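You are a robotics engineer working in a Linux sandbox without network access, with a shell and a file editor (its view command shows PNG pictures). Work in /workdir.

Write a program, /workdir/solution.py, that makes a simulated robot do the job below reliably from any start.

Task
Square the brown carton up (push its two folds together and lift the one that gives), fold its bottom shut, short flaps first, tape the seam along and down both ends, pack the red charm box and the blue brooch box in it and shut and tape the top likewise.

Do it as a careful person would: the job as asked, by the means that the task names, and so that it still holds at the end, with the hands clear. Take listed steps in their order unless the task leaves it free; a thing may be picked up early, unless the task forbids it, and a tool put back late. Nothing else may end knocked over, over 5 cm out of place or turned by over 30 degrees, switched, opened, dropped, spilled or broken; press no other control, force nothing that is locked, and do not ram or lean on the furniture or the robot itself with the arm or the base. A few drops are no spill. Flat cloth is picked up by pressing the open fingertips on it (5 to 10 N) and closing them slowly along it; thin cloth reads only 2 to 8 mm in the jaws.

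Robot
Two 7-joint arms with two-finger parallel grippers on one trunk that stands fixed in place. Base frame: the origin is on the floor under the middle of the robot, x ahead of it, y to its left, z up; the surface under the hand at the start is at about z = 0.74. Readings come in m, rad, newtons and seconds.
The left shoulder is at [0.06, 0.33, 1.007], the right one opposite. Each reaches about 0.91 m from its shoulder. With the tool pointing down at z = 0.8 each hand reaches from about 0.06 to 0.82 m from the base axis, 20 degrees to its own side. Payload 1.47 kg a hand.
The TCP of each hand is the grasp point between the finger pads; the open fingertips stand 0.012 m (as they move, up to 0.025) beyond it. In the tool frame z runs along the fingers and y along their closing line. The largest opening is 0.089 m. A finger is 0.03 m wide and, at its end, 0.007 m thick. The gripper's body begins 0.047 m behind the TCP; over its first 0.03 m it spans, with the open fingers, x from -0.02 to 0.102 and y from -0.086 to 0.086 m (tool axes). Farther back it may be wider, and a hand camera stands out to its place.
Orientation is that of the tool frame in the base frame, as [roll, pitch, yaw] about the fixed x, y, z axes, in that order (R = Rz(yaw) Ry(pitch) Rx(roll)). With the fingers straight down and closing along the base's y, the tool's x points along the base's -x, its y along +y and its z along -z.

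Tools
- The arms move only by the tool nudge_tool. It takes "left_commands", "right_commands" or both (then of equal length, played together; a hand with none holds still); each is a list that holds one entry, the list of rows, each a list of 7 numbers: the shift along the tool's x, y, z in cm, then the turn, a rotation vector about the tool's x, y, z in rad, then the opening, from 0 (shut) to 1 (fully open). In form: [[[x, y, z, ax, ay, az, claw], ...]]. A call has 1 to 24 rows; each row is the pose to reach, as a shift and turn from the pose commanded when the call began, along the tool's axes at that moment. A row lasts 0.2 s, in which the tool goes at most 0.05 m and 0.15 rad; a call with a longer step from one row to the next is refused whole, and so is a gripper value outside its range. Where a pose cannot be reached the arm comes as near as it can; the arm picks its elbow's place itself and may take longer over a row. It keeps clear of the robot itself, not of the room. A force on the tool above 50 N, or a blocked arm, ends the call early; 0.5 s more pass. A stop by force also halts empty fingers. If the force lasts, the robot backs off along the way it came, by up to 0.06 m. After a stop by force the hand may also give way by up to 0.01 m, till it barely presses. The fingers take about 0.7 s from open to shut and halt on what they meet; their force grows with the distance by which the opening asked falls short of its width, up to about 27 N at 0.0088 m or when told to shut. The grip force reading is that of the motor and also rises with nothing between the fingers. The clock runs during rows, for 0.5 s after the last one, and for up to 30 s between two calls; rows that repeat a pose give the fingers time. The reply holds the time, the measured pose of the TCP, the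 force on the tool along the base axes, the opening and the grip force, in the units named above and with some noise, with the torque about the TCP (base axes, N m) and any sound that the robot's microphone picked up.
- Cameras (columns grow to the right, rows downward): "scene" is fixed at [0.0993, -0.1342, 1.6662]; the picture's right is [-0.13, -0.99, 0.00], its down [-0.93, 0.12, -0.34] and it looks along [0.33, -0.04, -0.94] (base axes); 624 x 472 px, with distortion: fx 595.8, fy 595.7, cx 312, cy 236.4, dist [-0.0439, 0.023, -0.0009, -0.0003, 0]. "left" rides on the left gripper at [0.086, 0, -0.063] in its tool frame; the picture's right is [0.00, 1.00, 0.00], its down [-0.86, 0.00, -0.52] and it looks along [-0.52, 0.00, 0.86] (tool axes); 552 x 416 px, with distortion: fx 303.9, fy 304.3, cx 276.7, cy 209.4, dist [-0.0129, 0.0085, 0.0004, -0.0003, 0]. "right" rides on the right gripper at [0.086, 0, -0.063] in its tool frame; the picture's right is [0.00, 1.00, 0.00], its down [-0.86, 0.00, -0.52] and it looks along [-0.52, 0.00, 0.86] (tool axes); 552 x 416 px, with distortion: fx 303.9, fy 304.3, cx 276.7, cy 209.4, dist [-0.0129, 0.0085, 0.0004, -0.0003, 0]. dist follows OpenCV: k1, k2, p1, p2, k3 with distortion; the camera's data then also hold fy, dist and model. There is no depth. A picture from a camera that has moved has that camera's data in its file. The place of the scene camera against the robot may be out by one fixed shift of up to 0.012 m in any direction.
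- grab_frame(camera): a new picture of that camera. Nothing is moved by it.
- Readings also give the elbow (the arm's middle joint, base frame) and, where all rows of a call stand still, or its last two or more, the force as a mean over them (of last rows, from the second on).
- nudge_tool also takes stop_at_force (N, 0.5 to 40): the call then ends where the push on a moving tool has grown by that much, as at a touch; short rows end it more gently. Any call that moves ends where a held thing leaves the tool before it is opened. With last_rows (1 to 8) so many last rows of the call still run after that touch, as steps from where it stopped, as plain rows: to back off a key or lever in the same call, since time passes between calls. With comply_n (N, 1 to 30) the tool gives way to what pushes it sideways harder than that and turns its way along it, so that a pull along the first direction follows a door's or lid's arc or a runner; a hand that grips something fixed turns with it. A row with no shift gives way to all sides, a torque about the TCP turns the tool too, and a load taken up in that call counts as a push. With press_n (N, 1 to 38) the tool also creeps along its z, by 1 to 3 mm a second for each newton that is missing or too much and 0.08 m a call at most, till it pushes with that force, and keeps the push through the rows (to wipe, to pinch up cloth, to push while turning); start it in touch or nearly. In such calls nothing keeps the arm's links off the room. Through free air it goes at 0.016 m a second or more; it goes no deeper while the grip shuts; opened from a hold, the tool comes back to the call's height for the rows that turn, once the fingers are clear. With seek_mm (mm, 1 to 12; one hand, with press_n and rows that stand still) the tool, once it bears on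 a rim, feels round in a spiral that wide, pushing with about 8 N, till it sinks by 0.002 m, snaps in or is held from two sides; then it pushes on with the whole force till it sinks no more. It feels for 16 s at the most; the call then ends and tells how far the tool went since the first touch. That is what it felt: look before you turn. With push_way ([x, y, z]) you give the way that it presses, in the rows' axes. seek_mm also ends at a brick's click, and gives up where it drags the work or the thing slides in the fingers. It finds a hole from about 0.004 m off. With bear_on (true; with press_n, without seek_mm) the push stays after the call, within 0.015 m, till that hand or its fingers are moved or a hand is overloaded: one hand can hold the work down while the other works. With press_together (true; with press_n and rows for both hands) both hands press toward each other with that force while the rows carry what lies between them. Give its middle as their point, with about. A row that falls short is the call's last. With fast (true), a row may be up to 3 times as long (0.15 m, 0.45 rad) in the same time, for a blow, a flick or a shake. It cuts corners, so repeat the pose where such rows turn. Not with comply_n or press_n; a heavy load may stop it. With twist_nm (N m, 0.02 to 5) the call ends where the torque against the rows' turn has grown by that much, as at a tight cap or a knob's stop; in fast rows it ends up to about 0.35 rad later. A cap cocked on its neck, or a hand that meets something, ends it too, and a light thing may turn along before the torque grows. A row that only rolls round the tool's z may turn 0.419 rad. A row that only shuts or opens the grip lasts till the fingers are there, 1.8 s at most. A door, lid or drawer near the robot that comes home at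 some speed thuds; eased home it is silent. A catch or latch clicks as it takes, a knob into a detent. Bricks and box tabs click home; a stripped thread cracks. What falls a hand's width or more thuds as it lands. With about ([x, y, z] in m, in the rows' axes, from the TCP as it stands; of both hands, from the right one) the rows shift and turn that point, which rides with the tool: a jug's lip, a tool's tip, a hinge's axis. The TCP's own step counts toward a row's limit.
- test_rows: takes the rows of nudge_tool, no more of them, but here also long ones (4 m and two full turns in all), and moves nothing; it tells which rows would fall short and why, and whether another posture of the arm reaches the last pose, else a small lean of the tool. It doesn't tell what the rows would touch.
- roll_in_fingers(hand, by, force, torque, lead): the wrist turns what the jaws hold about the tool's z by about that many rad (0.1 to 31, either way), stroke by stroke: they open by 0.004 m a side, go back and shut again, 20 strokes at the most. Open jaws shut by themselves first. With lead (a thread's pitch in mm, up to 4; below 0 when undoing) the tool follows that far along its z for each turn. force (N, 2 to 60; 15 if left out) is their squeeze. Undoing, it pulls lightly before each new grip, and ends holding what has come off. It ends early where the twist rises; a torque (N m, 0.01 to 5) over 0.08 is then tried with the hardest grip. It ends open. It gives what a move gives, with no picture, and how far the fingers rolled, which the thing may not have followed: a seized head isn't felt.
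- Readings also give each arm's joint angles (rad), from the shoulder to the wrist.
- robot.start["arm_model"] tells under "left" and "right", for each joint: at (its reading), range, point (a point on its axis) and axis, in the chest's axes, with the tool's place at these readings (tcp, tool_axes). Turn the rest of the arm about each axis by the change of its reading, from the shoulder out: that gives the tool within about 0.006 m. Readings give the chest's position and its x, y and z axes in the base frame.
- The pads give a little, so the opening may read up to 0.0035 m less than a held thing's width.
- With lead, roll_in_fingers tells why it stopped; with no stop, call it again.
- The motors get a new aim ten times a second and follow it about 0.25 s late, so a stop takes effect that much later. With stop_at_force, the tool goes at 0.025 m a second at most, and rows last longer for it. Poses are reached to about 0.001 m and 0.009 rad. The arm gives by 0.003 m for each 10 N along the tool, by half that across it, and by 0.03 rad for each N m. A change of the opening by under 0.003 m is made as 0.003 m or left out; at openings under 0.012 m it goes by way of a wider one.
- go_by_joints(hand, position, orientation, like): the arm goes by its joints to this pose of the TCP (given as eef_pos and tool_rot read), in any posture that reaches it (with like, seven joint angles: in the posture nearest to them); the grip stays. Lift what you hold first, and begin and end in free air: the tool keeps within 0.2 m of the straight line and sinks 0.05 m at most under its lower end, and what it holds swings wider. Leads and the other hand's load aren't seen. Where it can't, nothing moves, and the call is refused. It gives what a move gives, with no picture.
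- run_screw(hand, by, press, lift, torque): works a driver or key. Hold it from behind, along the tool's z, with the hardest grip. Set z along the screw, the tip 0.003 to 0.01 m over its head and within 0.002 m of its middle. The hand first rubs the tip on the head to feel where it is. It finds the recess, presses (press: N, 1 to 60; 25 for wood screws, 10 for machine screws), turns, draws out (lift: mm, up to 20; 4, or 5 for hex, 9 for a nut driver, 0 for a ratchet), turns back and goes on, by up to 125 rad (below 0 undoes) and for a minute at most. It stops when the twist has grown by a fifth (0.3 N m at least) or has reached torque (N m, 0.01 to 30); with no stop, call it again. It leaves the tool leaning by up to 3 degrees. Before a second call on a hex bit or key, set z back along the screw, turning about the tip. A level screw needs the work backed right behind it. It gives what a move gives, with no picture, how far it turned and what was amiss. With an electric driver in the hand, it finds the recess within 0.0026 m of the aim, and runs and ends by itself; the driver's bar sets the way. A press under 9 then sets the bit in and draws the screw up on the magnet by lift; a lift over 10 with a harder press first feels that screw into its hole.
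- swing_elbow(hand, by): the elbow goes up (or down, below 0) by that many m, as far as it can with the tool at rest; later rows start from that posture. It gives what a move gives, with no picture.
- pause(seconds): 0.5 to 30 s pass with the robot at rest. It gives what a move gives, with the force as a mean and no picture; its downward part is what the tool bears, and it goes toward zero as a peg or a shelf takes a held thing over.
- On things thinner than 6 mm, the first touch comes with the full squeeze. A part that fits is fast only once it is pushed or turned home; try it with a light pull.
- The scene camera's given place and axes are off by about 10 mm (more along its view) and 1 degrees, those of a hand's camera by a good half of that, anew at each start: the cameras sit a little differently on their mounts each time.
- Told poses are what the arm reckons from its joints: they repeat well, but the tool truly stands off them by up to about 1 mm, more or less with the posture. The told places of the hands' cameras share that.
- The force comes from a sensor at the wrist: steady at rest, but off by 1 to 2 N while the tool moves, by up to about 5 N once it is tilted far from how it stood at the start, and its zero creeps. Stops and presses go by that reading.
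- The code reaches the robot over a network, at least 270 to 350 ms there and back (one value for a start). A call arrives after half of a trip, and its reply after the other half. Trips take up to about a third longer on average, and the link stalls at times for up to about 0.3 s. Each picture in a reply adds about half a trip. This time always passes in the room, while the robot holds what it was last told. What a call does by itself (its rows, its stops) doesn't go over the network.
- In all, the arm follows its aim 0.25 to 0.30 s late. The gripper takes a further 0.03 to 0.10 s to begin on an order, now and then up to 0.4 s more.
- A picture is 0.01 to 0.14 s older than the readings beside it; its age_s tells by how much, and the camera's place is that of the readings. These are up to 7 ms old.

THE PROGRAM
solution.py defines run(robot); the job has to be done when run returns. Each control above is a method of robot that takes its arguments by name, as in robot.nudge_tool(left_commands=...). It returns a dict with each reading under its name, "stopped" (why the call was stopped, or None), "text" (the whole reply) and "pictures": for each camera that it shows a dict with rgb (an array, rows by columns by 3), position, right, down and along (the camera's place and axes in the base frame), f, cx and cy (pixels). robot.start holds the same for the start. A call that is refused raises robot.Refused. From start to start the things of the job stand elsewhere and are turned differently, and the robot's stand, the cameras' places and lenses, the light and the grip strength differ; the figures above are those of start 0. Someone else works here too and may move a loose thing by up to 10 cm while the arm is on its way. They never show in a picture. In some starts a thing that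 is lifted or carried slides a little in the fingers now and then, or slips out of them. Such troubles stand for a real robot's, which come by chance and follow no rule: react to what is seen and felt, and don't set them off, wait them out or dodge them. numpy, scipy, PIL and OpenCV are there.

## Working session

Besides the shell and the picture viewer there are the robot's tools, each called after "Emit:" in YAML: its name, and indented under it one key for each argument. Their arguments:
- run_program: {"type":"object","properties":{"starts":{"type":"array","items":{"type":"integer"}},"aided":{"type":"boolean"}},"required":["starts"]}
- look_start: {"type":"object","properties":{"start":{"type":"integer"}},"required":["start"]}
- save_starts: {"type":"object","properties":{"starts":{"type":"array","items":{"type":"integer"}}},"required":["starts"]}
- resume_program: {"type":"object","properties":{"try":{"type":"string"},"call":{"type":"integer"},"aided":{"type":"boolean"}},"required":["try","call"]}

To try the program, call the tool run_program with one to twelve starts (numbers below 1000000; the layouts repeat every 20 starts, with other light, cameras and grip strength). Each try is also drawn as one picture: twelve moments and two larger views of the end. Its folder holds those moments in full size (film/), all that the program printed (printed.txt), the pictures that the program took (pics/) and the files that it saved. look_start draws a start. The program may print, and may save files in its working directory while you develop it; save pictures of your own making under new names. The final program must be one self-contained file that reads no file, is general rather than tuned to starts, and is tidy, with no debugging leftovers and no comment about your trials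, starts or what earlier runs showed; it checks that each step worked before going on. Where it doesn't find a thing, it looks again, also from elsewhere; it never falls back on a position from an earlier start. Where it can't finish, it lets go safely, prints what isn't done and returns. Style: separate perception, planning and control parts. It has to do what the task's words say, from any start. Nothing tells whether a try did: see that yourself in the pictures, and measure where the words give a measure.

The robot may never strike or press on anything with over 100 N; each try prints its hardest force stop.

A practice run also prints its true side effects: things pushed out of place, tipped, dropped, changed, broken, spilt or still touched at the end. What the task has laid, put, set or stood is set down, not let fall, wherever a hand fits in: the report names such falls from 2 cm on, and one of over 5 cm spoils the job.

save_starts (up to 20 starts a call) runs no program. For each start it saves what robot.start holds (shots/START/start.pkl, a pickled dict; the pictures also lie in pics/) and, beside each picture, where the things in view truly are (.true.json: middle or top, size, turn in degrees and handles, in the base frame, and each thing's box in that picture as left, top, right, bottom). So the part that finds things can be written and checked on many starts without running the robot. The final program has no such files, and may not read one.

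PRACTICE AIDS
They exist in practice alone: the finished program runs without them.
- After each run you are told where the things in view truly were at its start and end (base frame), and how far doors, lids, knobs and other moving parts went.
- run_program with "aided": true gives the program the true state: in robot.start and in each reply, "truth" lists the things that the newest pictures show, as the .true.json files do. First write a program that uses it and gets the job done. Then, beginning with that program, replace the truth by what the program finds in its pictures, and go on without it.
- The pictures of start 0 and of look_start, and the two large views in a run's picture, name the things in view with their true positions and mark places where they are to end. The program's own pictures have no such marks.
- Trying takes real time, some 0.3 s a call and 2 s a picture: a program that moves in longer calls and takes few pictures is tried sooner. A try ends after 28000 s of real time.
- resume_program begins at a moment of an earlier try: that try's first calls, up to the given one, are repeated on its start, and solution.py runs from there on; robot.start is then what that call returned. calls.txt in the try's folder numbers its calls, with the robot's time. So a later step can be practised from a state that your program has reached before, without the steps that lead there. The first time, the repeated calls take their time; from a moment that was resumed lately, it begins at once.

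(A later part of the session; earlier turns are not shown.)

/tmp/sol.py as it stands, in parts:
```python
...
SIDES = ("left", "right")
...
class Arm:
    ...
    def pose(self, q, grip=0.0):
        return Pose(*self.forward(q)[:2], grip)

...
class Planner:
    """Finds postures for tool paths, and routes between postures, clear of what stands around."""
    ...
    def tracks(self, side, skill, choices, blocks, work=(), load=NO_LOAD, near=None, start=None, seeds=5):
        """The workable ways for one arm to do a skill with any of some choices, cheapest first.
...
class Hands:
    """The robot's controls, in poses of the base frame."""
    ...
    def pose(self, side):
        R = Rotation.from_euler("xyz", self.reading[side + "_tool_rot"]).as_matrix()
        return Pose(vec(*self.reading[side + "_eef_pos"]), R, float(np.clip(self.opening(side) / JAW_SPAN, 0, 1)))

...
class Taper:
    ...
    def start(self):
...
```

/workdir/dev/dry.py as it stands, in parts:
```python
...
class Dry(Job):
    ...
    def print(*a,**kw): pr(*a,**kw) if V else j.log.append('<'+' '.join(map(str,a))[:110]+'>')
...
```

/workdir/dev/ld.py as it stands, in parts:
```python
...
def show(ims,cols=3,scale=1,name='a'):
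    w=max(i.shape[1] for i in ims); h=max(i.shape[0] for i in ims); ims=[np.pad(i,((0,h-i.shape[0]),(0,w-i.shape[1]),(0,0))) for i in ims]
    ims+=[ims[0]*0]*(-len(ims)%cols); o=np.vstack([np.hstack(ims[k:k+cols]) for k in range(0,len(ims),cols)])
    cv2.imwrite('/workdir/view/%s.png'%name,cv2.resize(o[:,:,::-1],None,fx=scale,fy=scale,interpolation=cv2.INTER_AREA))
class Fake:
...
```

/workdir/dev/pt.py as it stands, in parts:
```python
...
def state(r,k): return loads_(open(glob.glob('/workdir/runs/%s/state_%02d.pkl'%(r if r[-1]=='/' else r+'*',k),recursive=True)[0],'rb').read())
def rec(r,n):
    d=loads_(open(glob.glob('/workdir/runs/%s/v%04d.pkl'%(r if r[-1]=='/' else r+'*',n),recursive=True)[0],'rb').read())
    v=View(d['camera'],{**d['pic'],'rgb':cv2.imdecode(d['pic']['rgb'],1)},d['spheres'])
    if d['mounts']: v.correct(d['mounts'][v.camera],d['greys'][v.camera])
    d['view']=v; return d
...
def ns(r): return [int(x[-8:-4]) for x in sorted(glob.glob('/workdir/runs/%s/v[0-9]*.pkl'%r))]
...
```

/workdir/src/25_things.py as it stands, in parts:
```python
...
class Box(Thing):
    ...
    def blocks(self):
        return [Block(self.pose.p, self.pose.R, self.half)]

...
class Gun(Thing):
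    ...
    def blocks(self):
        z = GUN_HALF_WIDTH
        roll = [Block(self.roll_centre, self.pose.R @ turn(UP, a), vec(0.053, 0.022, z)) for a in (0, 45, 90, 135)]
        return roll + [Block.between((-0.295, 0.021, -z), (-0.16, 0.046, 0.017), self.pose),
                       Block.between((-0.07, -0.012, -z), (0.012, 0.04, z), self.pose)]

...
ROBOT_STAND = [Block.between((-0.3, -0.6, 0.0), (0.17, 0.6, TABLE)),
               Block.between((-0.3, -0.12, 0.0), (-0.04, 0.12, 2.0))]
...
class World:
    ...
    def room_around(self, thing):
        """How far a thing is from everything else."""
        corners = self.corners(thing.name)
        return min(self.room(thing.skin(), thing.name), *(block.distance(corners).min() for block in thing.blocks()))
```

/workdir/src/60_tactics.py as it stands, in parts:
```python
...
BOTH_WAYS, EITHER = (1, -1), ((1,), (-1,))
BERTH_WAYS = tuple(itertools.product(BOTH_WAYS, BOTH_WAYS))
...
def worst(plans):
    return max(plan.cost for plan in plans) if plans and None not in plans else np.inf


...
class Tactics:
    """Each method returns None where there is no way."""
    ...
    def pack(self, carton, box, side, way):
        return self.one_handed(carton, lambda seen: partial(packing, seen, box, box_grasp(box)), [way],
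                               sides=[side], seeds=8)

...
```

```bash
cd /workdir && cat > /tmp/v.py <<'E'
exec(open('/workdir/dev/pt.py').read())
ims=[]
for r,n in (('102_start202/',506),('102_start179/',722),('102_start172/',386),('102_start176/',None)):
    N=[m for m in ns(r) if n is None or m<=n][-3:]
    D=[rec(r,m) for m in N]
    ims+=[d['view'].rgb for d in D if d['camera']=='scene']
show(ims,2,1)
E
python3 /tmp/v.py; cat src/55_skills.py
```

```text
# ======================================================================================
# Planning: skills
#
# A skill gives one hand's path as named stages, each a list of poses; the first pose hovers clear
# of the work. In skills for two hands, role is 1 or -1 and tells which side of the carton is whose.
# ======================================================================================

HOVER = 0.10
OVERFOLD = 136
GUN_GRASP = Pose(vec(-0.205, 0.033, 0.0), frame(leaning(X, 45), X))


def located(origin, **stages):
    return {name: [origin.carry(pose) for pose in poses] for name, poses in stages.items()}


def level_frame(thing, z, role=1):
    return Pose(at_height(thing.pose.p, z), turn(UP, thing.yaw + (role < 0) * 180))


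def glide(start, goal, t):
    """A level frame part of the way between two things' places; it turns by the shorter way."""
    return Pose(at_height(start.pose.p * (1 - t) + goal.pose.p * t, TABLE),
                turn(UP, start.yaw + t * wrap(goal.yaw - start.yaw)))


def dragging(start, goal, role, spot, lean, roll):
    """Press a fingertip on the carton, which is flat or yields till it is, and slide it."""
    spot = role * vec(*spot, 0.0)
    touch = touching(spot + UP * 3 * BOARD, UP, frame(leaning(-unit(spot), lean), turn(UP, roll) @ spot))
    first, last = glide(start, goal, 0), glide(start, goal, 1)
    near, above = (touch.shifted(UP * (2 * HALF_WIDTH * sin(start.skew) + gap)) for gap in (0.007, HOVER - 0.005))
    return {**located(first, hover=[above], near=[near], touch=[touch]),
            "slide": [glide(start, goal, t).carry(touch) for t in np.linspace(0, 1, 7)[1:]],
            **located(last, leave=[above])}


def fold_stop(skew, press, camera):
    """A shut finger that backs the fold which stays on the table; it leans away, so as not to jam the upper layer."""
    lean = np.interp(skew, (55, 90), (8, 36))
    bulge = np.interp(skew, (30, 90), (0, BOARD))
    edge = vec(press - HALF_LENGTH - bulge, 0, 0.001 + 2 * FINGER_THICKNESS * sin(lean))
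    return tip_at(edge - (X * cos(lean) + UP * sin(lean)) * FINGER_THICKNESS, frame(leaning(X, lean), Y * camera))


def fold_lifter(skew, press, camera, grip=0.5):
    """Half-open jaws that lift the other fold with one pad and come to sit astride it."""
    wall, span = X * cos(skew) + UP * sin(skew), grip * JAW_SPAN
    fold = vec(HALF_LENGTH, 0, BOARD) + 2 * HALF_WIDTH * wall
    if skew >= 85:
        lean = (180 - skew) / 2
        pad = fold + BOARD * (UP + X * (1 + cos(skew)) / sin(skew)) - wall * (span * sin(lean) / sin(skew) + press)
    else:
        lean, depth = np.interp(skew, (10, 60, 85), (20, 40, 47)), np.interp(skew, (2, 10, 45, 75), (-4, 0, 15, 24))
        slope = max(skew, 90 - lean)
        pad = fold + BOARD * np.cross(Y, wall) - depth / 1000 * (X * cos(slope) + UP * sin(slope)) - X * press
    return tip_at(pad + (UP * sin(lean) - X * cos(lean)) * span / 2, frame(leaning(-X, lean), Y * camera), grip)


def squaring(carton, role, camera):
    """Push the folds together while one is lifted, then fold past square, for the card springs back.

    The backing finger has to make way for that, so the lifting hand first pins the carton to the table.
    Its jaws open a little further at each stage, or the robot would take the fold for a held thing.
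    """
    def astride(grip, skews, presses):
        return [hand(skew, press, grip=grip) for skew, press in np.broadcast(skews, presses)]

    origin = level_frame(carton, TABLE).carry(Pose(-X * HALF_WIDTH * cos(carton.skew), np.eye(3)))
    hand = partial(fold_lifter if role > 0 else fold_stop, camera=camera)
    steps = (((2, 0.004), (8, 0.012), (12, 0.016), (20, 0.011), (30, 0.004), (38, 0.003)),
             ((45, 0.002), (60, 0.001), (75, 0.001), (90, 0.0)))
    ready = hand(np.clip(carton.skew, 2, 80), -0.008)
    near = ready.shifted(-ready.R[:, 2] * np.interp(carton.skew, (2, 30), (0.02, 0.05)))
    pop, rise = ([hand(skew, press) for skew, press in part if skew > carton.skew - 3] for part in steps)
    if role > 0:
        skews = np.r_[92, 92, 94, np.linspace(100, OVERFOLD, 7)]
        pin = astride(0.54, (90, 92), (0.0, 0.011))
        overfold = astride(0.58, skews, np.interp(skews, (100, 125), (0.011, 0.003)))
        back = astride(0.62, np.linspace(OVERFOLD, 85, 6), 0.002)
        leave = [back[-1].shifted((X + UP) * d).gripping(0.66) for d in (0.008, 0.075)]
    else:
        clear = [rise[-1].shifted(by) for by in ((UP - X) * 0.03, vec(-0.13, 0, 0.17))]
        pin, overfold, back, leave = rise[-1:] * 2, rise[-1:] + clear + clear[-1:] * 7, clear[-1:] * 6, clear[-1:] * 2
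    return located(origin, hover=[near.shifted(UP * 0.08)], near=[near], down=[ready], pop=pop or [ready], rise=rise,
                   pin=pin, overfold=overfold, back=back, leave=leave)


def quarter_turn(carton, axis, sense, spot, swing):
    """The carton along a quarter turn about its own x or y, on the way to a spot and swung about the upright."""
    def at(t):
        tipped = carton.tipped(carton.pose.R[:, axis], 90 * sense * t)
        return tipped.moved(*(spot - tipped.pose.p)[:2] * t, swing * t)
    return [carton] + [at(t) for t in np.linspace(0, 1, 9)]


def tipping(course, axis, sense, role, cone, bias, grip=0.6):
    """Pinch opposite walls between the hands' fingertips, turn the carton just clear of the table and set it down."""
    start, end = course[0].pose, course[-1].pose
    pivot, half = start.R[:, axis], (HALF_LENGTH, HALF_WIDTH)[axis] + BOARD
    inward = -role * pivot
    R = frame(inward * cos(cone) - turn(pivot, bias - 45 * sense) @ UP * sin(cone), -inward)
    touch = start.inverse().carry(touching(start.p - inward * half, -inward, R, grip))

    def hand(pose, press, lift=0.0):
        return pose.carry(touch.shifted(inward @ start.R * press)).shifted(UP * lift)

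    return {"hover": [hand(start, -0.03, HOVER)], "near": [hand(start, -0.015)], "pinch": [hand(start, 0.004)],
            "turn": [hand(carton.pose, 0.004, 0.014) for carton in course[1:]], "down": [hand(end, 0.004)],
            "release": [hand(end, -0.02)], "leave": [hand(end, -0.05, HOVER + 0.03)]}


def carrying(start, goal, lift, role, camera):
    """Take the carton by a standing long flap and move it."""
    flap_top = start.pose.p[2] - TABLE + LONG_HINGE + FLAP
    hold = tip_at(vec(0, role * (HALF_WIDTH + BOARD / 2), flap_top - 0.045), frame(-UP, X * camera))
    above, around = hold.shifted(UP * 0.085).gripping(0.5), hold.gripping(0.5)
    return {**located(glide(start, goal, 0), hover=[above], near=[around]),
            "carry": [glide(start, goal, t).carry(hold.shifted(UP * lift)) for t in np.linspace(0, 1, 7)],
            **located(glide(start, goal, 1), down=[hold], release=[around], leave=[above])}


def flap_push(hinge, angle, radius, lean):
    """The shut hand against a flap at an angle; the hinge's middle is given from the carton's."""
    outward = unit(at_height(hinge, 0))
    along, face = UP * cos(angle) - outward * sin(angle), UP * sin(angle) + outward * cos(angle)
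    return touching(hinge + along * radius + face * BOARD, face, frame(leaning(-outward, lean), outward))


def short_folding(carton, deepest, role):
    """Push the short flaps in, further than they are to stay; the hands' pushes cancel, so the carton stays put."""
    def push(angle):
        return flap_push(vec(HALF_LENGTH, 0, SHORT_HINGE), angle, 0.058, 15)

    return located(level_frame(carton, carton.pose.p[2], role), hover=[push(-22).shifted(UP * 0.07)], near=[push(-22)],
                   fold=[push(a) for a in np.linspace(-5, deepest, 11)],
                   back=[push(a) for a in np.linspace(117, 45, 5)], leave=[push(45).shifted(vec(0.06, 0, 0.09))])


def long_folding(carton, first, role, lean=37):
    """Fold the long flaps in, one after the other.

    Raised short flaps would jam them, so the second hand's open jaws hold those down till the first flap does.
    A push from the side would tip the carton over, so the fingers' ends bear down on the flap's edge.
    """
    hinge, R = vec(0, HALF_WIDTH, LONG_HINGE), frame(leaning(-Y, lean), Y)

    def push(angle):
        if angle > 90 - lean:
            return flap_push(hinge, angle, 0.056, lean)
        edge = hinge + turn(X, angle) @ vec(0, BOARD, FLAP)
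        return tip_at(edge + R @ vec(np.interp(angle, (0, 50), (-0.002, 0.012)), 0, 0.004), R)

    ready, fold = push(0).shifted(-R[:, 2] * 0.015), [push(a) for a in np.linspace(0, 100, 9)]
    if role == first:
        stages = dict(hover=[ready.shifted(UP * 0.04)], near=[ready], hold=[ready], first=fold,
                      cross=fold[-1:] * 3, second=fold[-1:] * 9)
    else:
        hold = tip_at(vec(0, 0.031, SHORT_HINGE + BOARD - 0.018), frame(-UP, Y), 1.0)
        stages = dict(hover=[hold.shifted(UP * 0.13)], near=[hold.shifted(UP * 0.06)], hold=[hold], first=[hold] * 9,
                      cross=[hold.shifted(UP * 0.13), ready.shifted(UP * 0.03), ready], second=fold)
    return located(level_frame(carton, carton.pose.p[2], role), **stages,
                   back=[flap_push(hinge, a, 0.056, lean) for a in np.linspace(83, 15, 5)],
                   leave=[flap_push(hinge, 15, 0.056, lean).shifted(vec(0, 0.04, 0.07))])


def shutting(carton, direction, camera, lean, twist):
    """Press both long flaps shut ahead of the tape gun, a finger on each."""
    R = frame(leaning(heading(twist), lean), heading(twist) * camera)
    spot = X * 0.065 + heading(twist) * FINGER_HALF_WIDTH * np.sign(lean)
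    steps = ((0.055, 1.0), (0.04, 0.85), (0.03, 0.75), (0.02, 0.62), (0.01, 0.55), (0.003, 0.52), (-0.006, 0.52))
    press = [touching(spot + UP * z, UP, R, min(1.0, grip / cos(twist) + abs(twist) / 250)) for z, grip in steps]
    return located(level_frame(carton, carton.lid_height, direction), hover=[press[0].shifted(UP * 0.05)], press=press)


def steadying(carton, direction, camera, lean, toward):
    """Press on the taped part of the lid, behind the tape gun, so that the carton does not slide."""
    touch = touching(X * -0.06, UP, frame(leaning(heading(toward), lean), heading(toward) * camera))
    return located(level_frame(carton, carton.lid_height, direction),
                   hover=[touch.shifted(UP * 0.07)], press=[touch.shifted(-UP * 0.003)])


def taping(carton, grasp, direction):
    """Roll the gun up one end, along the seam and down the other end, and tilt its blade through the tape."""
    def gun(along, height, tilt):
        nose = leaning(-X, tilt)
        return Pose(vec(along, 0, height), np.column_stack([nose, np.cross(Y, nose), Y])).carry(grasp)

    wall, lid, tails = HALF_LENGTH + BOARD + ROLLER, ROLLER - 0.005, (-0.014, -0.031, -0.05)
    return located(
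        level_frame(carton, carton.lid_height, direction),
        hover=[gun(-wall - 0.03, 0.0, 5)],
        near=[gun(-wall - 0.012, tails[-1], 5)],
        climb=[gun(0.012 - wall, height, 5) for height in reversed(tails)],
        onto=[gun(0.007 - wall, 0.004, 5), gun(-0.104, lid + 0.003, 5)],
        start=[gun(-0.095, lid, 5), gun(-0.05, lid, 5)],
        along=[gun(0.0, lid, 15), gun(0.045, lid - 0.001, 32), gun(0.088, lid - 0.003, 50)],
        corner=[gun(wall - 0.008, lid + 0.001, 50), gun(wall + 0.001, 0.002, 50), gun(wall + 0.005, -0.006, 50),
                gun(wall + 0.005, tails[0], 50)],
        down=[gun(wall - 0.008, height, 50) for height in tails],
        cut=[gun(wall - 0.007, tails[-1], 41), gun(wall - 0.004, tails[-1], 35)],
        leave=[gun(wall + 0.025, tails[-1] + 0.005, 35), gun(wall + 0.03, 0.06, 35)])


def gun_taking(gun):
    """Take the gun by its handle. Its nose would droop, but the tilted hand's palm props its tail."""
    around = GUN_GRASP.gripping(0.55)
    return located(gun.pose, hover=[around.shifted(vec(0.01, 0, 0.085))], near=[around],
                   lift=[GUN_GRASP.shifted(UP * 0.03), GUN_GRASP.shifted(vec(0.04, 0, 0.09))])


def righting_course(gun, goal, tilts):
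    """A fallen gun on its way to a goal, where it may then be tilted onto its roll."""
    lift = UP * 0.02 * (gun.propped or not gun.upper_side)
    across = [Gun(gun.pose.toward(goal.pose, t).shifted(lift)) for t in np.linspace(0, 1, 7)]
    return [gun, *across, *map(goal.rolled, tilts)]


def gun_reaching(gun, camera, lean, tailward, cant):
    """Bring the jaws round a fallen gun: round its handle if it lies, round its roll if it stands."""
    up = gun.settled().pose.R[2]
    spot, grip = (GUN_GRASP.p - X * tailward, 0.6) if gun.upper_side else (ROLL_CENTRE + up * 0.03, 1.0)
    around = Pose(spot, turn(X, cant) @ frame(X * sin(lean) - up * cos(lean), X * camera), grip)
    return located(gun.pose, hover=[around.shifted(up * 0.085)], near=[around])


def righting(course, *way):
    """Lead a gun that lies, with its head on the table; carry one that stands, and nudge it over."""
    gun = course[0]
    reach = gun_reaching(gun, *way)
    grasp = gun.pose.inverse().carry(*reach["near"])
    *holds, last = (there.pose.carry(grasp).gripping(0.0) for there in course[1:])
    free = last.gripping(0.7 if gun.upper_side else 1.0)
    if gun.upper_side:
        leave = [free._replace(R=hold.R) for hold in reversed(holds[6:])]
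    else:
        arc = ((0.012, 0.0), (0.05, 0.024), (0.1, 0.024))
        leave = [free.shifted(UP * rise - course[-1].pose.R[:, 2] * by) for by, rise in arc]
    return dict(reach, carry=[hold.shifted(UP * 0.003) for hold in holds], down=[last], release=[free],
                leave=[*leave, leave[-1].shifted(UP * 0.085)])


def putting_back(thing, grasp, open_grip):
    """Set a thing down where it is to lie, and let go of it."""
    free = grasp.gripping(open_grip)
    return located(thing.pose, hover=[grasp.shifted(vec(0.02, 0, 0.09))], near=[grasp.shifted(UP * 0.02)], down=[grasp],
                   release=[free], leave=[free.shifted(vec(0.01, 0, 0.085))])


class Berth(NamedTuple):
    """A box's place in the carton, and how the hand holds it so as to fit in there too."""
    along: float
    across: float
    yaw: float
    roll: float
    pitch: float
    offset: float


BERTHS = {"red": Berth(0.036, -0.010, 39, -8, -24, 0.027), "blue": Berth(-0.047, 0.018, 33, 12, 7, -0.019)}


def box_grasp(box):
    berth, grip = BERTHS[box.colour], 2 * box.half[1] / JAW_SPAN
    R = turn(Y, berth.pitch) @ np.diag([1.0, -1.0, -1.0])
    return tip_at(vec(berth.offset, 0, box.half[2] - 0.014), R, grip).gripping(grip - 0.004 / JAW_SPAN)


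def box_taking(box, end):
    hold = box_grasp(box)
    around = hold.gripping(1.0)
    return located(level_frame(box, box.pose.p[2], end), hover=[around.shifted(UP * 0.08)], near=[around],
                   lift=[hold.shifted(UP * 0.02), hold.shifted(UP * 0.09)])


def laying_down(box, there, camera, lean):
    """Take a box that stands on an end by its top, and lay it on its base at another place and turn."""
    grip = 2 * box.half[0] / JAW_SPAN
    grasp = tip_at(vec(0, 0.002, box.half[2] - 0.022), frame(leaning(-Y, lean), Y * camera), grip)

    def hand(t, lift=0.0):
        R = turn(X, 90 * t)
        tipped = glide(box, there, t).carry(Pose(UP * (np.abs(R[2]) @ box.half + lift), R))
        return tipped.carry(grasp).gripping(grip - 0.004 / JAW_SPAN)

    around, free = hand(0).gripping(1.0), hand(1).gripping(1.0)
    return dict(hover=[around.shifted(UP * 0.08)], near=[around], carry=[hand(t, 0.01) for t in np.linspace(0, 1, 9)],
                down=[hand(1)], release=[free], leave=[free.shifted(UP * 0.08)])


def packing(carton, box, grasp, end, mirror):
    """Lower a box to its berth, or to the berth's mirror image, and let go of it."""
    berth = BERTHS[box.colour]
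    R = turn(UP, berth.yaw * mirror) @ turn(X, berth.roll * mirror)
    hold = Pose(vec(berth.along, berth.across * mirror, np.abs(R[2]) @ box.half), R).carry(grasp)
    free = hold.gripping((2 * box.half[1] + 0.006) / JAW_SPAN)
    return located(level_frame(carton, carton.floor_height, end), hover=[hold.shifted(UP * 0.195)],
                   near=[hold.shifted(UP * 0.016)], down=[hold], release=[free], leave=[free.shifted(UP * 0.195)])
```

View /workdir/view/a.png

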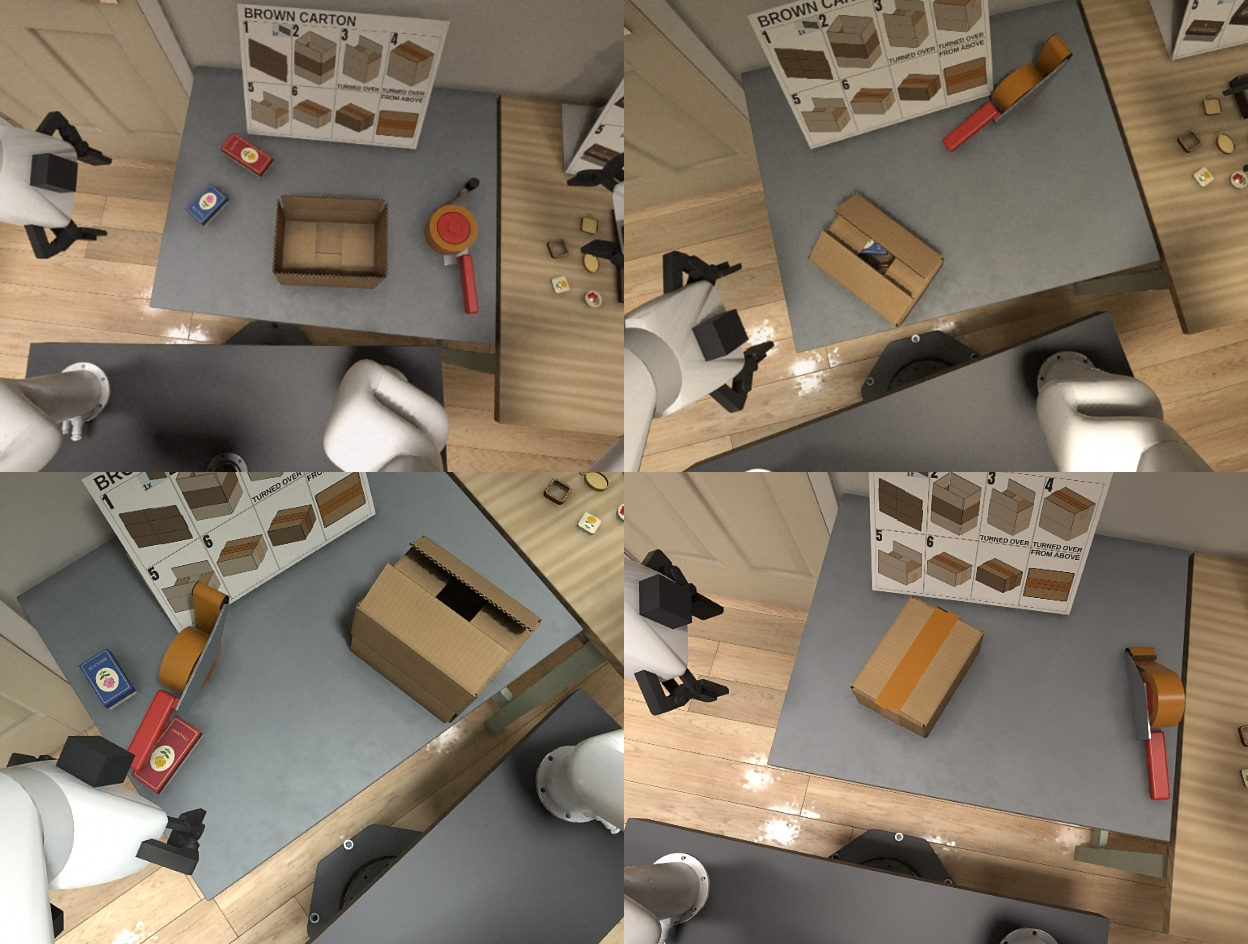

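```bash
cd /workdir && cat src/50_motion_planning.py; sed -n 1,60p src/20_robot_model.py; cat dev/faults.py
```

```text
# ======================================================================================
# Planning: postures and routes
# ======================================================================================

FINGER_SPHERES = 6
NO_LOAD = np.zeros((0, 4))
ROUTE_MARGIN = 0.025


class Track(NamedTuple):
    """The postures that an arm takes along a path, with its hull and the path's stage at each."""
    choice: tuple
    stages: list
    q: np.ndarray
    centres: np.ndarray
    radii: np.ndarray
    cost: float

    def gap(self, other):
        """The least distance from another arm that moves in step."""
        return sphere_gap(self.centres, self.radii, other.centres, other.radii).min()

    def gap_during(self, stages, other):
        """The least distance, in some stages, from another arm anywhere on its track."""
        centres = self.centres[np.isin(self.stages, stages), None]
        return sphere_gap(centres, self.radii, other.centres, other.radii).min()


def sphere_gap(centres, radii, other_centres, other_radii):
    squares = (centres ** 2).sum(-1)[..., :, None] + (other_centres ** 2).sum(-1)[..., None, :]
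    apart = np.sqrt(np.maximum(squares - 2 * centres @ other_centres.swapaxes(-1, -2), 0))
    return (apart - radii[:, None] - other_radii).min((-1, -2))


def block_gaps(centres, radii, blocks):
    gaps = np.ones(centres.shape[:-1])
    for block in blocks:
        gaps = np.minimum(gaps, block.distance(centres) - radii)
    return gaps


def self_gap(centres, radii):
    return sphere_gap(centres[..., Arm.WRIST:, :], radii[Arm.WRIST:], centres[..., :Arm.TRUNK, :], radii[:Arm.TRUNK])


class Planner:
    """Finds postures for tool paths, and routes between postures, clear of what stands around."""

    def __init__(self, arms):
        self.arms = arms
        self.random = np.random.default_rng(1)

    def tracks(self, side, skill, choices, blocks, work=(), load=NO_LOAD, near=None, start=None, seeds=5):
        """The workable ways for one arm to do a skill with any of some choices, cheapest first.

        Fingers and load may touch the table. The hand may touch the work, the arm's links may not.
        """
        arm, paths = self.arms[side], [skill(*choice) for choice in choices]
        blocks = [*blocks, self.arms[other(side)].pedestal]
        stages = [stage for stage, poses in paths[0].items() for _ in poses]
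        paths = [sum(path.values(), []) for path in paths]
        p = np.array([[pose.p for pose in path] for path in paths])
        R = np.array([[pose.R for pose in path] for path in paths])
        hand = np.array([np.r_[hand_spheres(pose.grip), load] for pose in paths[0]])
        body = len(hand[0]) - len(load) - FINGER_SPHERES
        tool = p[:, :, None] + hand[..., :3] @ R.swapaxes(-1, -2)
        gaps = block_gaps(tool, hand[0, :, 3], blocks)
        gaps[..., :body] = np.minimum(gaps[..., :body], tool[..., :body, 2] - hand[0, :body, 3] - TABLE) - 0.003
        room = gaps.min((1, 2))
        stretch = norm(p - 0.22 * R[..., 2] - arm.shoulder)
        index = np.flatnonzero((room > 0) & (stretch.max(1) < 0.76) & (stretch.min(1) > 0.16))
        if not len(index):
            return []
        if start is None:
            q, index = arm.seeds(p[index, 0], R[index, 0], seeds).reshape(-1, 7), np.repeat(index, seeds)
        else:
            q = np.tile(start, (len(index), 1))
        postures = np.zeros((len(index), 0, 7))
        for t in range(p.shape[1]):
            fresh = t == 0 and start is None
            q, miss = arm.solve(p[index, t], R[index, t], q, 8 if fresh else 4,
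                                0.1 * fresh * (np.arange(len(q)) % 2)[:, None])
            good = (miss < 0.001) & (arm.leeway(q) > 0.12)
            q, index, postures = q[good], index[good], np.concatenate([postures, q[:, None]], 1)[good]
            if not len(index):
                return []
        centres, radii = arm.hull(postures, hand)
        links = slice(Arm.TRUNK, len(Arm.LINKS))
        link_room = np.minimum(block_gaps(centres[..., links, :], radii[links], [*blocks, *work]),
                               centres[..., links, 2] - radii[links] - TABLE).min((1, 2)) - 0.008
        room = np.minimum(room[index], np.minimum(link_room, self_gap(centres, radii).min(1) + 0.01))
        travel = 0.05 + 4 * norm(np.diff(p, axis=1)) + norm(to_rotvec(R[:, 1:] @ R[:, :-1].swapaxes(-1, -2)))
        haste = np.abs(np.diff(postures, axis=1)).max(2) / travel[index]
        cost = (np.abs(postures - arm.REST).max(1) @ vec(0.15, 0.2, 0.2, 0.15, 0.12, 0.08, 0.05)
                + 4 * np.maximum(0, 0.45 - arm.leeway(postures).min(1))
                + 2 * np.maximum(0, 0.9 - postures[..., 3].min(1))
                + 0.5 * np.maximum(0, haste.max(1, initial=0) - 1.5)
                + 30 * np.maximum(0, 0.02 - room))
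        if near is not None:
            cost += 0.06 * norm(postures[:, 0] - near)
        return [Track(choices[index[i]], stages, postures[i], centres[i], radii, cost[i])
                for i in np.argsort(cost) if room[i] > 0]

    def pair(self, skill, variants, blocks, work=(), depth=12):
        """The cheapest tracks, by side, for a skill whose two roles the arms share; None if there are none."""
        pairs = []
        for role in (1, -1):
            left = self.tracks("left", skill, [(role, *v) for v in variants], blocks, work)
            right = left and self.tracks("right", skill, [(-role, *v) for v in variants], blocks, work)
            pairs += itertools.product(left[:depth], right[:depth])
        for a, b in sorted(pairs, key=lambda two: two[0].cost + two[1].cost):
            if a.gap(b) > 0.004:
                return {"left": a, "right": b}
        return None

    def route(self, side, start, goal, hand, blocks, other_hull, cares=()):
        """Postures that lead from start to goal by straight joint moves; None if there is no way.

        cares give margins, for the tool's place and axes, that are to stay above zero or else no worse than
        at the route's ends. All but the first are given up, one by one, where they leave no way.
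        """
        arm = self.arms[side]
        floors = [min(0, *care(*arm.forward(np.array([start, goal]))[:2])) - 0.01 for care in cares]

        def room(q):
            centres, radii = arm.hull(q, hand)
            moving, sizes = centres[..., Arm.TRUNK:, :], radii[Arm.TRUNK:]
            gaps = np.minimum(block_gaps(moving, sizes, blocks), moving[..., 2] - sizes - TABLE).min(-1)
            gaps = np.minimum(gaps, sphere_gap(moving, sizes, *other_hull))
            gaps = np.minimum(gaps, self_gap(centres, radii) + ROUTE_MARGIN)
            for care, floor in zip(cares, floors):
                gaps = np.where(care(*arm.forward(q)[:2]) > floor, gaps, -1.0)
            return gaps

        if sphere_gap(*arm.hull(goal, hand), *other_hull) < 0:
            return None
        ends = [(end, room(end) - 0.004) for end in (start, goal)]

        def free(a, b, samples):
            q = a[..., None, :] + (b - a)[..., None, :] * np.linspace(0, 1, samples)[:, None]
            needed = np.minimum.reduce([least + 0.025 * norm(q - end) for end, least in ends])
            return (room(q) >= np.minimum(needed, ROUTE_MARGIN)).all(-1)

        def first_free(routes):
            routes.sort(key=lambda r: norm(np.diff([start, *r], axis=0)).sum())
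            for r in routes[:12]:
                if all(free(a, b, 48) for a, b in zip([start, *r], r)):
                    return r
            return None

        found = first_free([[goal]])
        for spread in (0.25, 0.5, 0.9):
            if found:
                break
            share = self.random.uniform(size=(2, 160, 1))
            vias = start + (goal - start) * share[0]
            vias[:, :6] += 0.6 * share[1] * (arm.REST - vias)[:, :6]
            vias = arm.within_limits(vias + spread * self.random.normal(size=vias.shape) * (arm.SPREAD + 0.2))
            vias = vias[(room(vias) > ROUTE_MARGIN) & (arm.leeway(vias) > 0.12)]
            out, back = free(start, vias, 14), free(goal, vias, 14)
            found = first_free([[via, goal] for via in vias[out & back]])
            if not found and out.any() and back.any():
                a, b = map(np.array, zip(*itertools.product(vias[out][:16], vias[back][:16])))
                linked = free(a, b, 14)
                found = first_free([[x, y, goal] for x, y in zip(a[linked], b[linked])])
        if not found and len(cares) > 1:
            return self.route(side, start, goal, hand, blocks, other_hull, cares[:-1])
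        return found


def carrying_cares(grasp, table):
    """A load is never turned over, and is best carried level and low over the table, in case it slips."""
    def upright(R):
        return (R @ grasp.R[2])[..., 2]

    return (lambda p, R: upright(R) + 0.3, lambda p, R: table.inset(p) - 0.04,
            lambda p, R: TABLE + 0.33 - p[..., 2], lambda p, R: upright(R) - cos(25))


def camera_pose(eye, target, roll, grip=1.0):
    """The tool pose for a picture from eye toward target; with no roll the picture's top is ahead."""
    axes = frame(target - eye, vec(0.0, -1.0, 0.0)) @ turn(UP, roll)
    return Pose(eye, axes).carry(CAMERA_MOUNT.inverse()).gripping(grip)


# ======================================================================================
# Model of the robot
# ======================================================================================

JAW_SPAN = 0.0888
FINGER_HALF_WIDTH = 0.015
FINGER_THICKNESS = 0.007
CAMERA_MOUNT = Pose(vec(0.086, 0.0, -0.063), frame(vec(-0.516, 0.0, 0.8566), vec(0.0, 1.0, 0.0)))


def finger_reach(grip):
    """How far the fingertips stand beyond the TCP."""
    return np.sqrt(0.055 ** 2 - (0.0445 * grip - 0.009) ** 2) - 0.030


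def tip_at(point, R, grip=0.0):
    """The tool pose that has the middle between the fingertips at a point."""
    return Pose(point - R[:, 2] * finger_reach(grip), R, grip)


def touching(point, normal, R, grip=0.0):
    """The tool pose whose fingertips just touch a surface, given its outward normal."""
    half = vec(FINGER_HALF_WIDTH, FINGER_THICKNESS + grip * JAW_SPAN / 2)
    return tip_at(point + normal * (half @ np.abs(normal @ R[:, :2])), R, grip)


def hand_spheres(grip):
    """Rows of x, y, z and radius in the tool frame; the last six are the fingers."""
    jaw, tip = grip * JAW_SPAN / 2, finger_reach(grip) - 0.007
    knuckle = [np.interp(grip, (0.0, 0.62, 1.0), way) for way in ((0.041, 0.062, 0.073), (-0.044, -0.055, -0.066))]
    rows = [(0, 0, -0.195, 0.044), (0, 0, -0.152, 0.048), (-0.036, 0, -0.107, 0.030),
            (0.090, 0, -0.083, 0.026), (0.055, 0, -0.110, 0.016)]
    for s in (-1, 1):
        rows += [(0, s * 0.020, -0.115, 0.037), (0, s * 0.025, -0.073, 0.033),
                 (0, s * knuckle[0], knuckle[1], 0.017), (0, s * (jaw + 0.02), tip - 0.052, 0.016)]
    for s in (-1, 1):
        rows += [(0, s * (jaw + 0.006), tip - 0.030, 0.016),
                 (0.009, s * (jaw + 0.002), tip, 0.007), (-0.009, s * (jaw + 0.002), tip, 0.007)]
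    return np.array(rows)


class Arm:
    """Kinematics and a hull of spheres for one arm; all methods work on batches of postures."""

    REST = vec(0.0, 0.0, 0.0, 2.0, 0.0, 1.0, 0.0)
    SPREAD = vec(0.8, 0.55, 0.7, 0.65, 1.1, 0.8, 0.0)
    # Spheres round the links: joint, shifts along two joints' axes (mirrored for the right arm), radius.
    LINKS = ((1, 1, 0.020, 0, 0.000, 0.065), (1, 1, 0.000, 0, 0.180, 0.070), (1, 1, -0.060, 2, 0.000, 0.060),
             (1, 1, -0.060, 2, -0.090, 0.055), (1, 1, -0.020, 2, -0.170, 0.058), (1, 1, 0.000, 2, -0.240, 0.055),
             (3, 3, 0.040, 4, 0.000, 0.060), (3, 3, -0.040, 4, 0.000, 0.060), (4, 4, 0.290, 5, 0.000, 0.062),
             (4, 4, 0.230, 5, 0.000, 0.055), (4, 4, 0.170, 5, 0.015, 0.055), (4, 4, 0.110, 5, 0.070, 0.040),
             (4, 4, 0.050, 5, 0.080, 0.040), (4, 4, 0.000, 5, 0.045, 0.050), (4, 4, 0.000, 5, -0.020, 0.050),
             (6, 6, 0.090, 5, 0.000, 0.055))
    TRUNK, WRIST = 5, 13

    def __init__(self, model, chest):
        self.zero = np.array(model["at"], float)
        self.limits = np.array(model["range"], float)
        self.pivots = chest.points(np.array(model["point"], float))
        self.axes = unit(np.array(model["axis"], float) @ chest.R.T)
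# faults.py F step0 step1 seeds runs...  : dry-run with injected drops (d) / moves (m) of boxes (b) / gun (g) from saved states
import os,sys; os.environ['F']=sys.argv[1]; A=sys.argv[2:]
exec(open('/workdir/dev/dry.py').read().split("if __name__")[0]); exec(open('/workdir/dev/harness.py').read().split('def angles_')[0])
pr=print; ims=[]; bad=[]
for r in sum([sorted(glob.glob('/workdir/runs/%s*'%a)) for a in A[3:]],[]):
  for seed in range(*map(int,A[2].split(':'))):
    f=r+'/state_%02d.pkl'%int(A[0])
    if not os.path.exists(f): continue
    S=loads_(open(f,'rb').read()); k=int(r.split('start')[1]); j=Dry(Kin(k)); j.log=[]; j.done=set(); j.r=np.random.default_rng(k+1000*seed); TRUE.clear()
    vars(j).update({a:b for a,b in S['job'].items() if a in vars(j)}); j.adopt(j.world); j.mover.blocks=lambda:ROBOT_STAND; j.mover.stand_by(); j.adopt(j.world); t0=time.time()
    def print(*a): j.log.append('<'+str(a[0]).split(': ')[-1][:50]+'>')
    try: ok=all(j.attempt(*st) for st in j.steps()[int(A[0]):int(A[1])])
    except Exception: ok=False; j.log.append(traceback.format_exc()[-500:])
    print=pr
    if ok and not os.environ.get('L'): print('ok%.0f'%(time.time()-t0),end=' ',flush=True); continue
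    print('\n',k,seed,ok,'%.0fs'%(time.time()-t0),*[x[-22:] for x in j.log if x[0] in 'DR<' and x!='<>'][:5],flush=True)
    if not ok: ims.append(top(j.world,label='%d/%d'%(k,seed))); bad.append((k,seed,j.world,j.homes))
while len(ims)%4: ims.append(ims[0]*0+255)
if ims: cv2.imwrite('/workdir/view/f_%s.png'%sys.argv[1],np.vstack([np.hstack(ims[i:i+4]) for i in range(0,len(ims),4)])[...,::-1])
open('/tmp/bad_%s.pkl'%sys.argv[1],'wb').write(dumps_(bad))
```

```bash
cd /workdir && cat > /tmp/t.py <<'E'
exec(open('/workdir/dev/pt.py').read())
def setup(r,k):
    s=state(r,k); return s['job'],Planner(Hands(Fake({**start(0),**s['extra']})).arms)
J,P=setup('102_start202/',23); W=J['world']; T=Tactics(P,W); c=W.things['carton']; print(J['berth_way'],list(W.things))
for b in W.boxes:
    print(b.name,b.pose.p,b.yaw,'room %.3f'%W.room_around(b))
    for s in SIDES:
        print('  ',s,[(t.choice,round(float(t.cost),2)) for t in P.tracks(s,partial(box_taking,b),EITHER,W.blocks(b.name),b.blocks(),seeds=8)][:4], 'no obstacles',[(t.choice,round(float(t.cost),2)) for t in P.tracks(s,partial(box_taking,b),EITHER,ROBOT_STAND,b.blocks(),seeds=8)][:4],[round(float(worst([T.pack(c,b,s,w)])),2) for w in BERTH_WAYS])
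E
python3 /tmp/t.py; nproc
```

```text
(1, -1) ['carton', 'blue box', 'tape gun', 'red box']
blue box [0.483 0.071 0.757] -40.4922689172363 room 0.084
   left [((1,), 0.21), ((1,), 0.22), ((1,), 0.22), ((1,), 0.25)] no obstacles [((1,), 0.21), ((1,), 0.22), ((1,), 0.22), ((1,), 0.25)] [2.05, 0.55, 0.48, 0.56]
   right [((1,), 0.39), ((1,), 0.4), ((1,), 0.4), ((1,), 0.4)] no obstacles [((1,), 0.39), ((1,), 0.4), ((1,), 0.4), ((1,), 0.4)] [0.41, 0.75, 0.75, 0.47]
red box [ 0.612 -0.017  0.755] 55.64544666429748 room -0.004
   left [] no obstacles [((-1,), 0.53), ((-1,), 0.53), ((-1,), 0.53), ((-1,), 0.53)] [inf, 0.71, 1.04, 0.93]
   right [] no obstacles [((1,), 0.37), ((1,), 0.37), ((1,), 0.37), ((1,), 0.4)] [0.62, inf, 0.56, inf]
2
```

```bash
cd /workdir && cat dev/dry.py | cut -c1-330; cat src/78_worker.py
```

```text
# kinematic dry run of the real Job: python3 dev/dry.py <starts>  (start>=100: layout s%20 jittered)
exec(open('/workdir/dev/wl.py').read())
import traceback
V=os.environ.get('V')
class Kin:
    class Refused(Exception): pass
    def __init__(s,k):
        s.start=start(k%20); s.h=Hands(Fake(s.start)); s.q={d:s.h.joints(d) for d in SIDES}; s.cmd={d:s.h.pose(d) for d in SIDES}; s.n=0; s.gap=(1,0)
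    def rep(s):
        s.n+=1; r=dict(text='heard: rip, snap',stopped=None)
        for d in SIDES:
            p=s.h.arms[d].pose(s.q[d]); r.update({d+'_eef_pos':p.p,d+'_tool_rot':Rotation.from_matrix(p.R).as_euler('xyz'),d+'_joint angles':s.q[d],d+'_opening':s.cmd[d].grip*JAW_SPAN})
        return r
    def pause(s,**k): return s.rep()
    def go_by_joints(s,hand,like,**k): s.q[hand]=vec(*like); s.cmd[hand]=s.h.arms[hand].pose(s.q[hand],s.cmd[hand].grip); return s.rep()
    def nudge_tool(s,**k):
        for d in SIDES:
            c=s.cmd[d]
            for r in k.get(d+'_commands',[[]])[0]:
                p=c.carry(Pose(vec(*r[:3])/100,Rotation.from_rotvec(r[3:6]).as_matrix(),r[6])); s.q[d],_=s.h.arms[d].solve(p.p,p.R,s.q[d],3); s.cmd[d]=p
        return s.rep()
rng=np.random.default_rng(0)
TRUE={}; F=os.environ.get('F')
def refine(views,thing): return Sighting(thing,0.0 if thing.name in TRUE else 1.0)
def tape_shown(*a): return [None]
def follow_up(views,world,guesses,anywhere=False):
    g=guesses[0]
    if g.name in TRUE: return Sighting(TRUE.pop(g.name),1.0)
    return Sighting(g.moved(*rng.normal(size=3)*(0.003,0.003,1.0)) if len(guesses)>1 else g,1.0)
Hands.bear=lambda s,w,f,*a:f
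Hands.holds=lambda s,d:bool(len(s.load[d])) or sys._getframe(1).f_code.co_name!='withdraw'
Eyes.look=lambda s,*c:[]
def grasp_(self,paths,width): pass
Worker.grasp=grasp_
Worker.square=lambda s,p:s.play(p,'down','pop','rise','pin','overfold','back','leave')
def jitter(k):
    r=np.random.default_rng(k); W,_=world(k%20)
    if k<100: return W
    for n in list(W.things):
        for _ in range(200):
            t=W.things[n].moved(*r.normal(size=3)*{'carton':(0.02,0.03,25),'tape gun':(0.02,0.015,6)}.get(n,(0.04,0.04,60)))
            c=np.concatenate([b.corners() for b in t.blocks()]); c=np.concatenate([(c[:,None]*a+c*(1-a)).reshape(-1,3) for a in (0,.17,.33,.5)])
            if W.room(c,n)>0.006 and W.table.inset(c).min()>(-0.02 if n=='carton' else 0.015): W.things[n]=t; break
    return W
class Dry(Job):
    def survey(s): list(s.tour()); s.adopt(jitter(s.k))
    def present_grasp(s,d): return s.held[d].grasp
    def is_inside(s,b): return b.name not in TRUE and b.name not in s.world.things
    def scatter(s,th,spread,upset):
        W=s.world
        for i in range(2000):
            t=th.upsets()[s.r.choice(len(th.upsets()),p=[.5,.2,.2,.1] if isinstance(th,Box) else [.4,.3,.15,.15])] if upset else th
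            t=t.moved(*s.r.normal(size=3)*(spread*(1+i/100),spread*(1+i/100),40 if upset else 10))
            c=np.concatenate([b.corners() for b in t.blocks()]); c=np.concatenate([(c[:,None]*a+c*(1-a)).reshape(-1,3) for a in (0,.17,.33,.5)])
            if W.room(c,t.name)>0.002 and W.table.inset(c).min()>-0.01: return t
    def fault(s,kind,name):
        key=(kind,name,len(s.packed))
        if not F or kind not in F or ('b' if 'box' in name else 'g' if 'gun' in name else 'c') not in F or key in s.done: return False
        s.done.add(key); return True
    def drop(s,d):
        th=s.held[d].thing; now=s.in_hand(d); u=s.r.uniform(); t=s.scatter(th.placed(th.pose.p*(1-u)+(now if 'h' in F else s.carton).pose.p*u,th.yaw+u*wrap(now.yaw-th.yaw)),0.06 if 'h' in F else 0.04,True)
        TRUE[th.name]=t; s.lost[th.name]=s.let_go(d); s.log.append('DROP%d'%t.upper_side); s.last=(copy(s.world).having(t),); raise Setback('')
    def right_gun(s):
        u=s.locate(Gun.name).upper_side; super().right_gun(); g=s.lost.get(Gun.name); s.log.append('R%d>%d'%(u,g.upper_side) if g else 'RPASS')
    def sound_grasp(s,d,lee):
        if s.fault('d',s.held[d].thing.name): s.drop(d)
        return super().sound_grasp(d,lee)
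    def approach(s,name,planning):
        if name in s.world.things and s.fault('m',name): TRUE[name]=s.scatter(s.world.things[name],0.045,False); s.log.append('MOVE'); s.last=(s.world.having(TRUE[name]),)
        plan,paths=super().approach(name,planning); f=getattr(plan.skill(s.world.things[name]),'func').__name__
        s.log.append('%s%s'%(f[:4],'' if plan.cost<1 else ' %.1f'%plan.cost)); 
        if V: print(s.log[-1],plan.goal and (plan.goal.pose.p,plan.goal.yaw),'%.0f'%(time.time()-t0),flush=True)
        return plan,paths
    def tape_is_missing(s):
        pc=s.mover.point_camera; n=[]
        def f(side,eye,t,*a): r=pc(side,eye,t,*a); n.append('y' if r else '.'); return r
        s.mover.point_camera=f; r=super().tape_is_missing(); del s.mover.point_camera; s.log.append(''.join(n)); return r
    def tape(s,e): s.log.append('TAPE %.1f'%worst(s.tactics.tape(s.carton))); super().tape(e)
if __name__=='__main__':
  for k in map(int,sys.argv[1:]):
    R=Kin(k); j=Dry(R); j.k=k; j.log=[]; j.done=set(); j.r=np.random.default_rng(k+1000*int(os.environ.get('S',0))); t0=time.time(); pr=print
    def print(*a,**kw): pr(*a,**kw) if V else j.log.append('<'+' '.join(map(str,a))[:110]+'>')
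    try: j.do()
    except Exception: j.log.append(traceback.format_exc()[-700:])
    print=pr; print(k,'n%d %.0fs'%(R.n,time.time()-t0),*j.log,flush=True)
def adjusted(poses, planned, actual):
    """Poses with the same offset, in the tool's own axes, as an actual pose has from a planned one."""
    offset = planned.inverse().carry(actual)
    return [pose.carry(offset).gripping(pose.grip) for pose in poses]


class Worker:
    """Plays the skills' paths, given by side and stage, and feels whether they take hold."""

    def __init__(self, hands):
        self.hands = hands

    def play(self, paths, *stages, step=0.02, guard=None, patience=3):
        """With a guard the hands go slowly, and it is a setback if they meet that much more force."""
        poses = {side: sum((path[stage] for stage in stages), []) for side, path in paths.items()}
        stop = self.hands.follow(poses, step, patience, **({"stop_at_force": guard} if guard else {}))
        if stop:
            raise Setback(stop)

    def approach(self, paths, *stages):
        self.play(paths, *stages, guard=12)

    def forces(self, paths):
        self.hands.rest()
        return {side: self.hands.force(side) for side in paths}

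    def press(self, paths, stage, ways, force, give, later=(), step=0.008):
        """Play a stage that ends in touch, set the push, and pass on to later stages how far that took the hands."""
        unloaded = self.forces(paths)
        self.play(paths, stage, step=step)
        if self.hands.bear(ways, force, unloaded, give) < 0.5 * force:
            raise Setback("the hand did not meet the carton")
        for side, path in paths.items():
            path.update({name: adjusted(path[name], path[stage][-1], self.hands.aim[side]) for name in later})

    def drag(self, paths):
        for side, path in paths.items():
            self.press({side: path}, "touch", {side: -UP}, 7.0, 0.0004, ["slide"], step=0.004)
        self.play(paths, "slide", step=0.012)
        self.play(paths, "leave")

    def square(self, paths):
        self.approach(paths, "down")
        unloaded = self.forces(paths)
        self.play(paths, "pop", step=0.005)
        if max(norm(self.hands.force(side) - unloaded[side]) for side in paths) > 21:
            self.play(paths, "down", "near", "hover", step=0.01)
            raise Setback("the fold did not give")
        self.play(paths, "rise", step=0.01)
        self.play(paths, "pin", step=0.005)
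        if max(self.hands.force(side)[2] - unloaded[side][2] for side in paths) < 9:
            raise Setback("the hand did not pin the carton")
        self.play(paths, "overfold")
        self.play(paths, "back", step=0.015)
        self.play(paths, "leave", step=0.015)

    def tip(self, paths):
        ways = {side: unit(path["pinch"][0].p - path["near"][0].p) for side, path in paths.items()}
        self.press(paths, "pinch", ways, 9.0, 0.0006, ["turn", "down"], step=0.01)
        self.play(paths, "turn", step=0.025)
        self.play(paths, "down", "release", step=0.008)
        self.play(paths, "leave", step=0.03)

    def carry(self, paths):
        (side, path), = paths.items()
        self.hands.grip(side, path["carry"][0].grip)
        if not self.hands.holds(side):
            raise Setback("the grip did not take hold")
        self.play(paths, "carry", step=0.015, patience=0)
        self.play(paths, "down", step=0.008)
        self.hands.grip(side, path["release"][0].grip)
        self.play(paths, "leave")

    def fold_short(self, paths):
        """Flaps that come to rest on what is packed are folded far enough."""
        self.play({side: {"fold": path["fold"][:-2]} for side, path in paths.items()}, "fold", guard=20)
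        self.hands.follow({side: path["fold"][-2:] for side, path in paths.items()}, stop_at_force=7)
        self.play(paths, "back", "leave")

    def fold_long(self, paths):
        self.play(paths, "hold", guard=25)
        self.play(paths, "first", guard=35)
        self.play(paths, "cross")
        self.play(paths, "second", guard=35)
        self.play(paths, "back", "leave")

    def grasp(self, paths, width):
        (side, path), = paths.items()
        self.hands.grip(side, path["lift"][0].grip)
        if not self.hands.holds(side) or abs(self.hands.opening(side) - width + 0.001) > 0.0045:
            self.hands.grip(side, path["near"][0].grip)
            self.play(paths, "hover")
            raise Setback("the grip did not take hold")

    def set_down(self, paths):
        """Lower what is held till it stands, and let go; if it meets something early, take it up again."""
        (side, path), = paths.items()
        self.play(paths, "hover")
        if not self.hands.move(side, *path["near"], step=0.01, stop_at_force=4.0):
            self.hands.move(side, path["down"][0].shifted(-UP * 0.01), step=0.002, stop_at_force=3.0)
        if not self.hands.holds(side):
            raise Setback("the hand lost what it held")
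        if self.hands.aim[side].p[2] > path["down"][0].p[2] + 0.022:
            raise Setback("something is in the way of what is set down")
        self.hands.load[side] = NO_LOAD
        self.hands.grip(side, path["release"][0].grip)
        self.play(paths, "leave", step=0.015)

    def set_down_here(self, side, open_grip):
        """Lower what is held straight down, and let go only if something bears it."""
        stop = self.hands.shift(side, UP * (TABLE - self.hands.aim[side].p[2]), step=0.005, stop_at_force=3.0)
        if stop and not self.hands.fell_short(side):
            self.hands.load[side] = NO_LOAD
            self.hands.grip(side, open_grip)
            self.hands.shift(side, UP * HOVER, step=0.015)

    @contextmanager
    def holding(self, paths):
        """Keep the left hand pressed on the lid meanwhile."""
        self.play(paths, "hover")
        self.press(paths, "press", {"left": -UP}, 12.0, 0.0005)
        yield
        self.play(paths, "hover")

    def withdraw(self, carton):
        """Let go of the carton, and raise the hands from wherever they are till they are clear of it."""
        block, = carton.blocks()
        height, paths = block.corners()[:, 2].max() + 0.06, {}
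        for side in SIDES:
            loaded = len(self.hands.load[side])
            if self.hands.holds(side) and not loaded:
                self.hands.shift(side, -UP * 0.025, step=0.002, stop_at_force=3.0)
                self.hands.grip(side, 0.5)
            aim = self.hands.aim[side]
            lowest = aim.points(self.hands.spheres(side)[:, :3])[:, 2].min()
            if lowest < height:
                outside = block.distance(aim.p) > -0.005 and not loaded
                back = aim.shifted(UP * 0.005 + unit(at_height(aim.p - block.centre, 0)) * 0.02 * outside)
                paths[side] = [back, back.shifted(UP * (height - lowest))]
        for side in [*paths] * 2:
            self.hands.move(side, paths[side].pop(0), step=0.01, stop_at_force=15.0)
```

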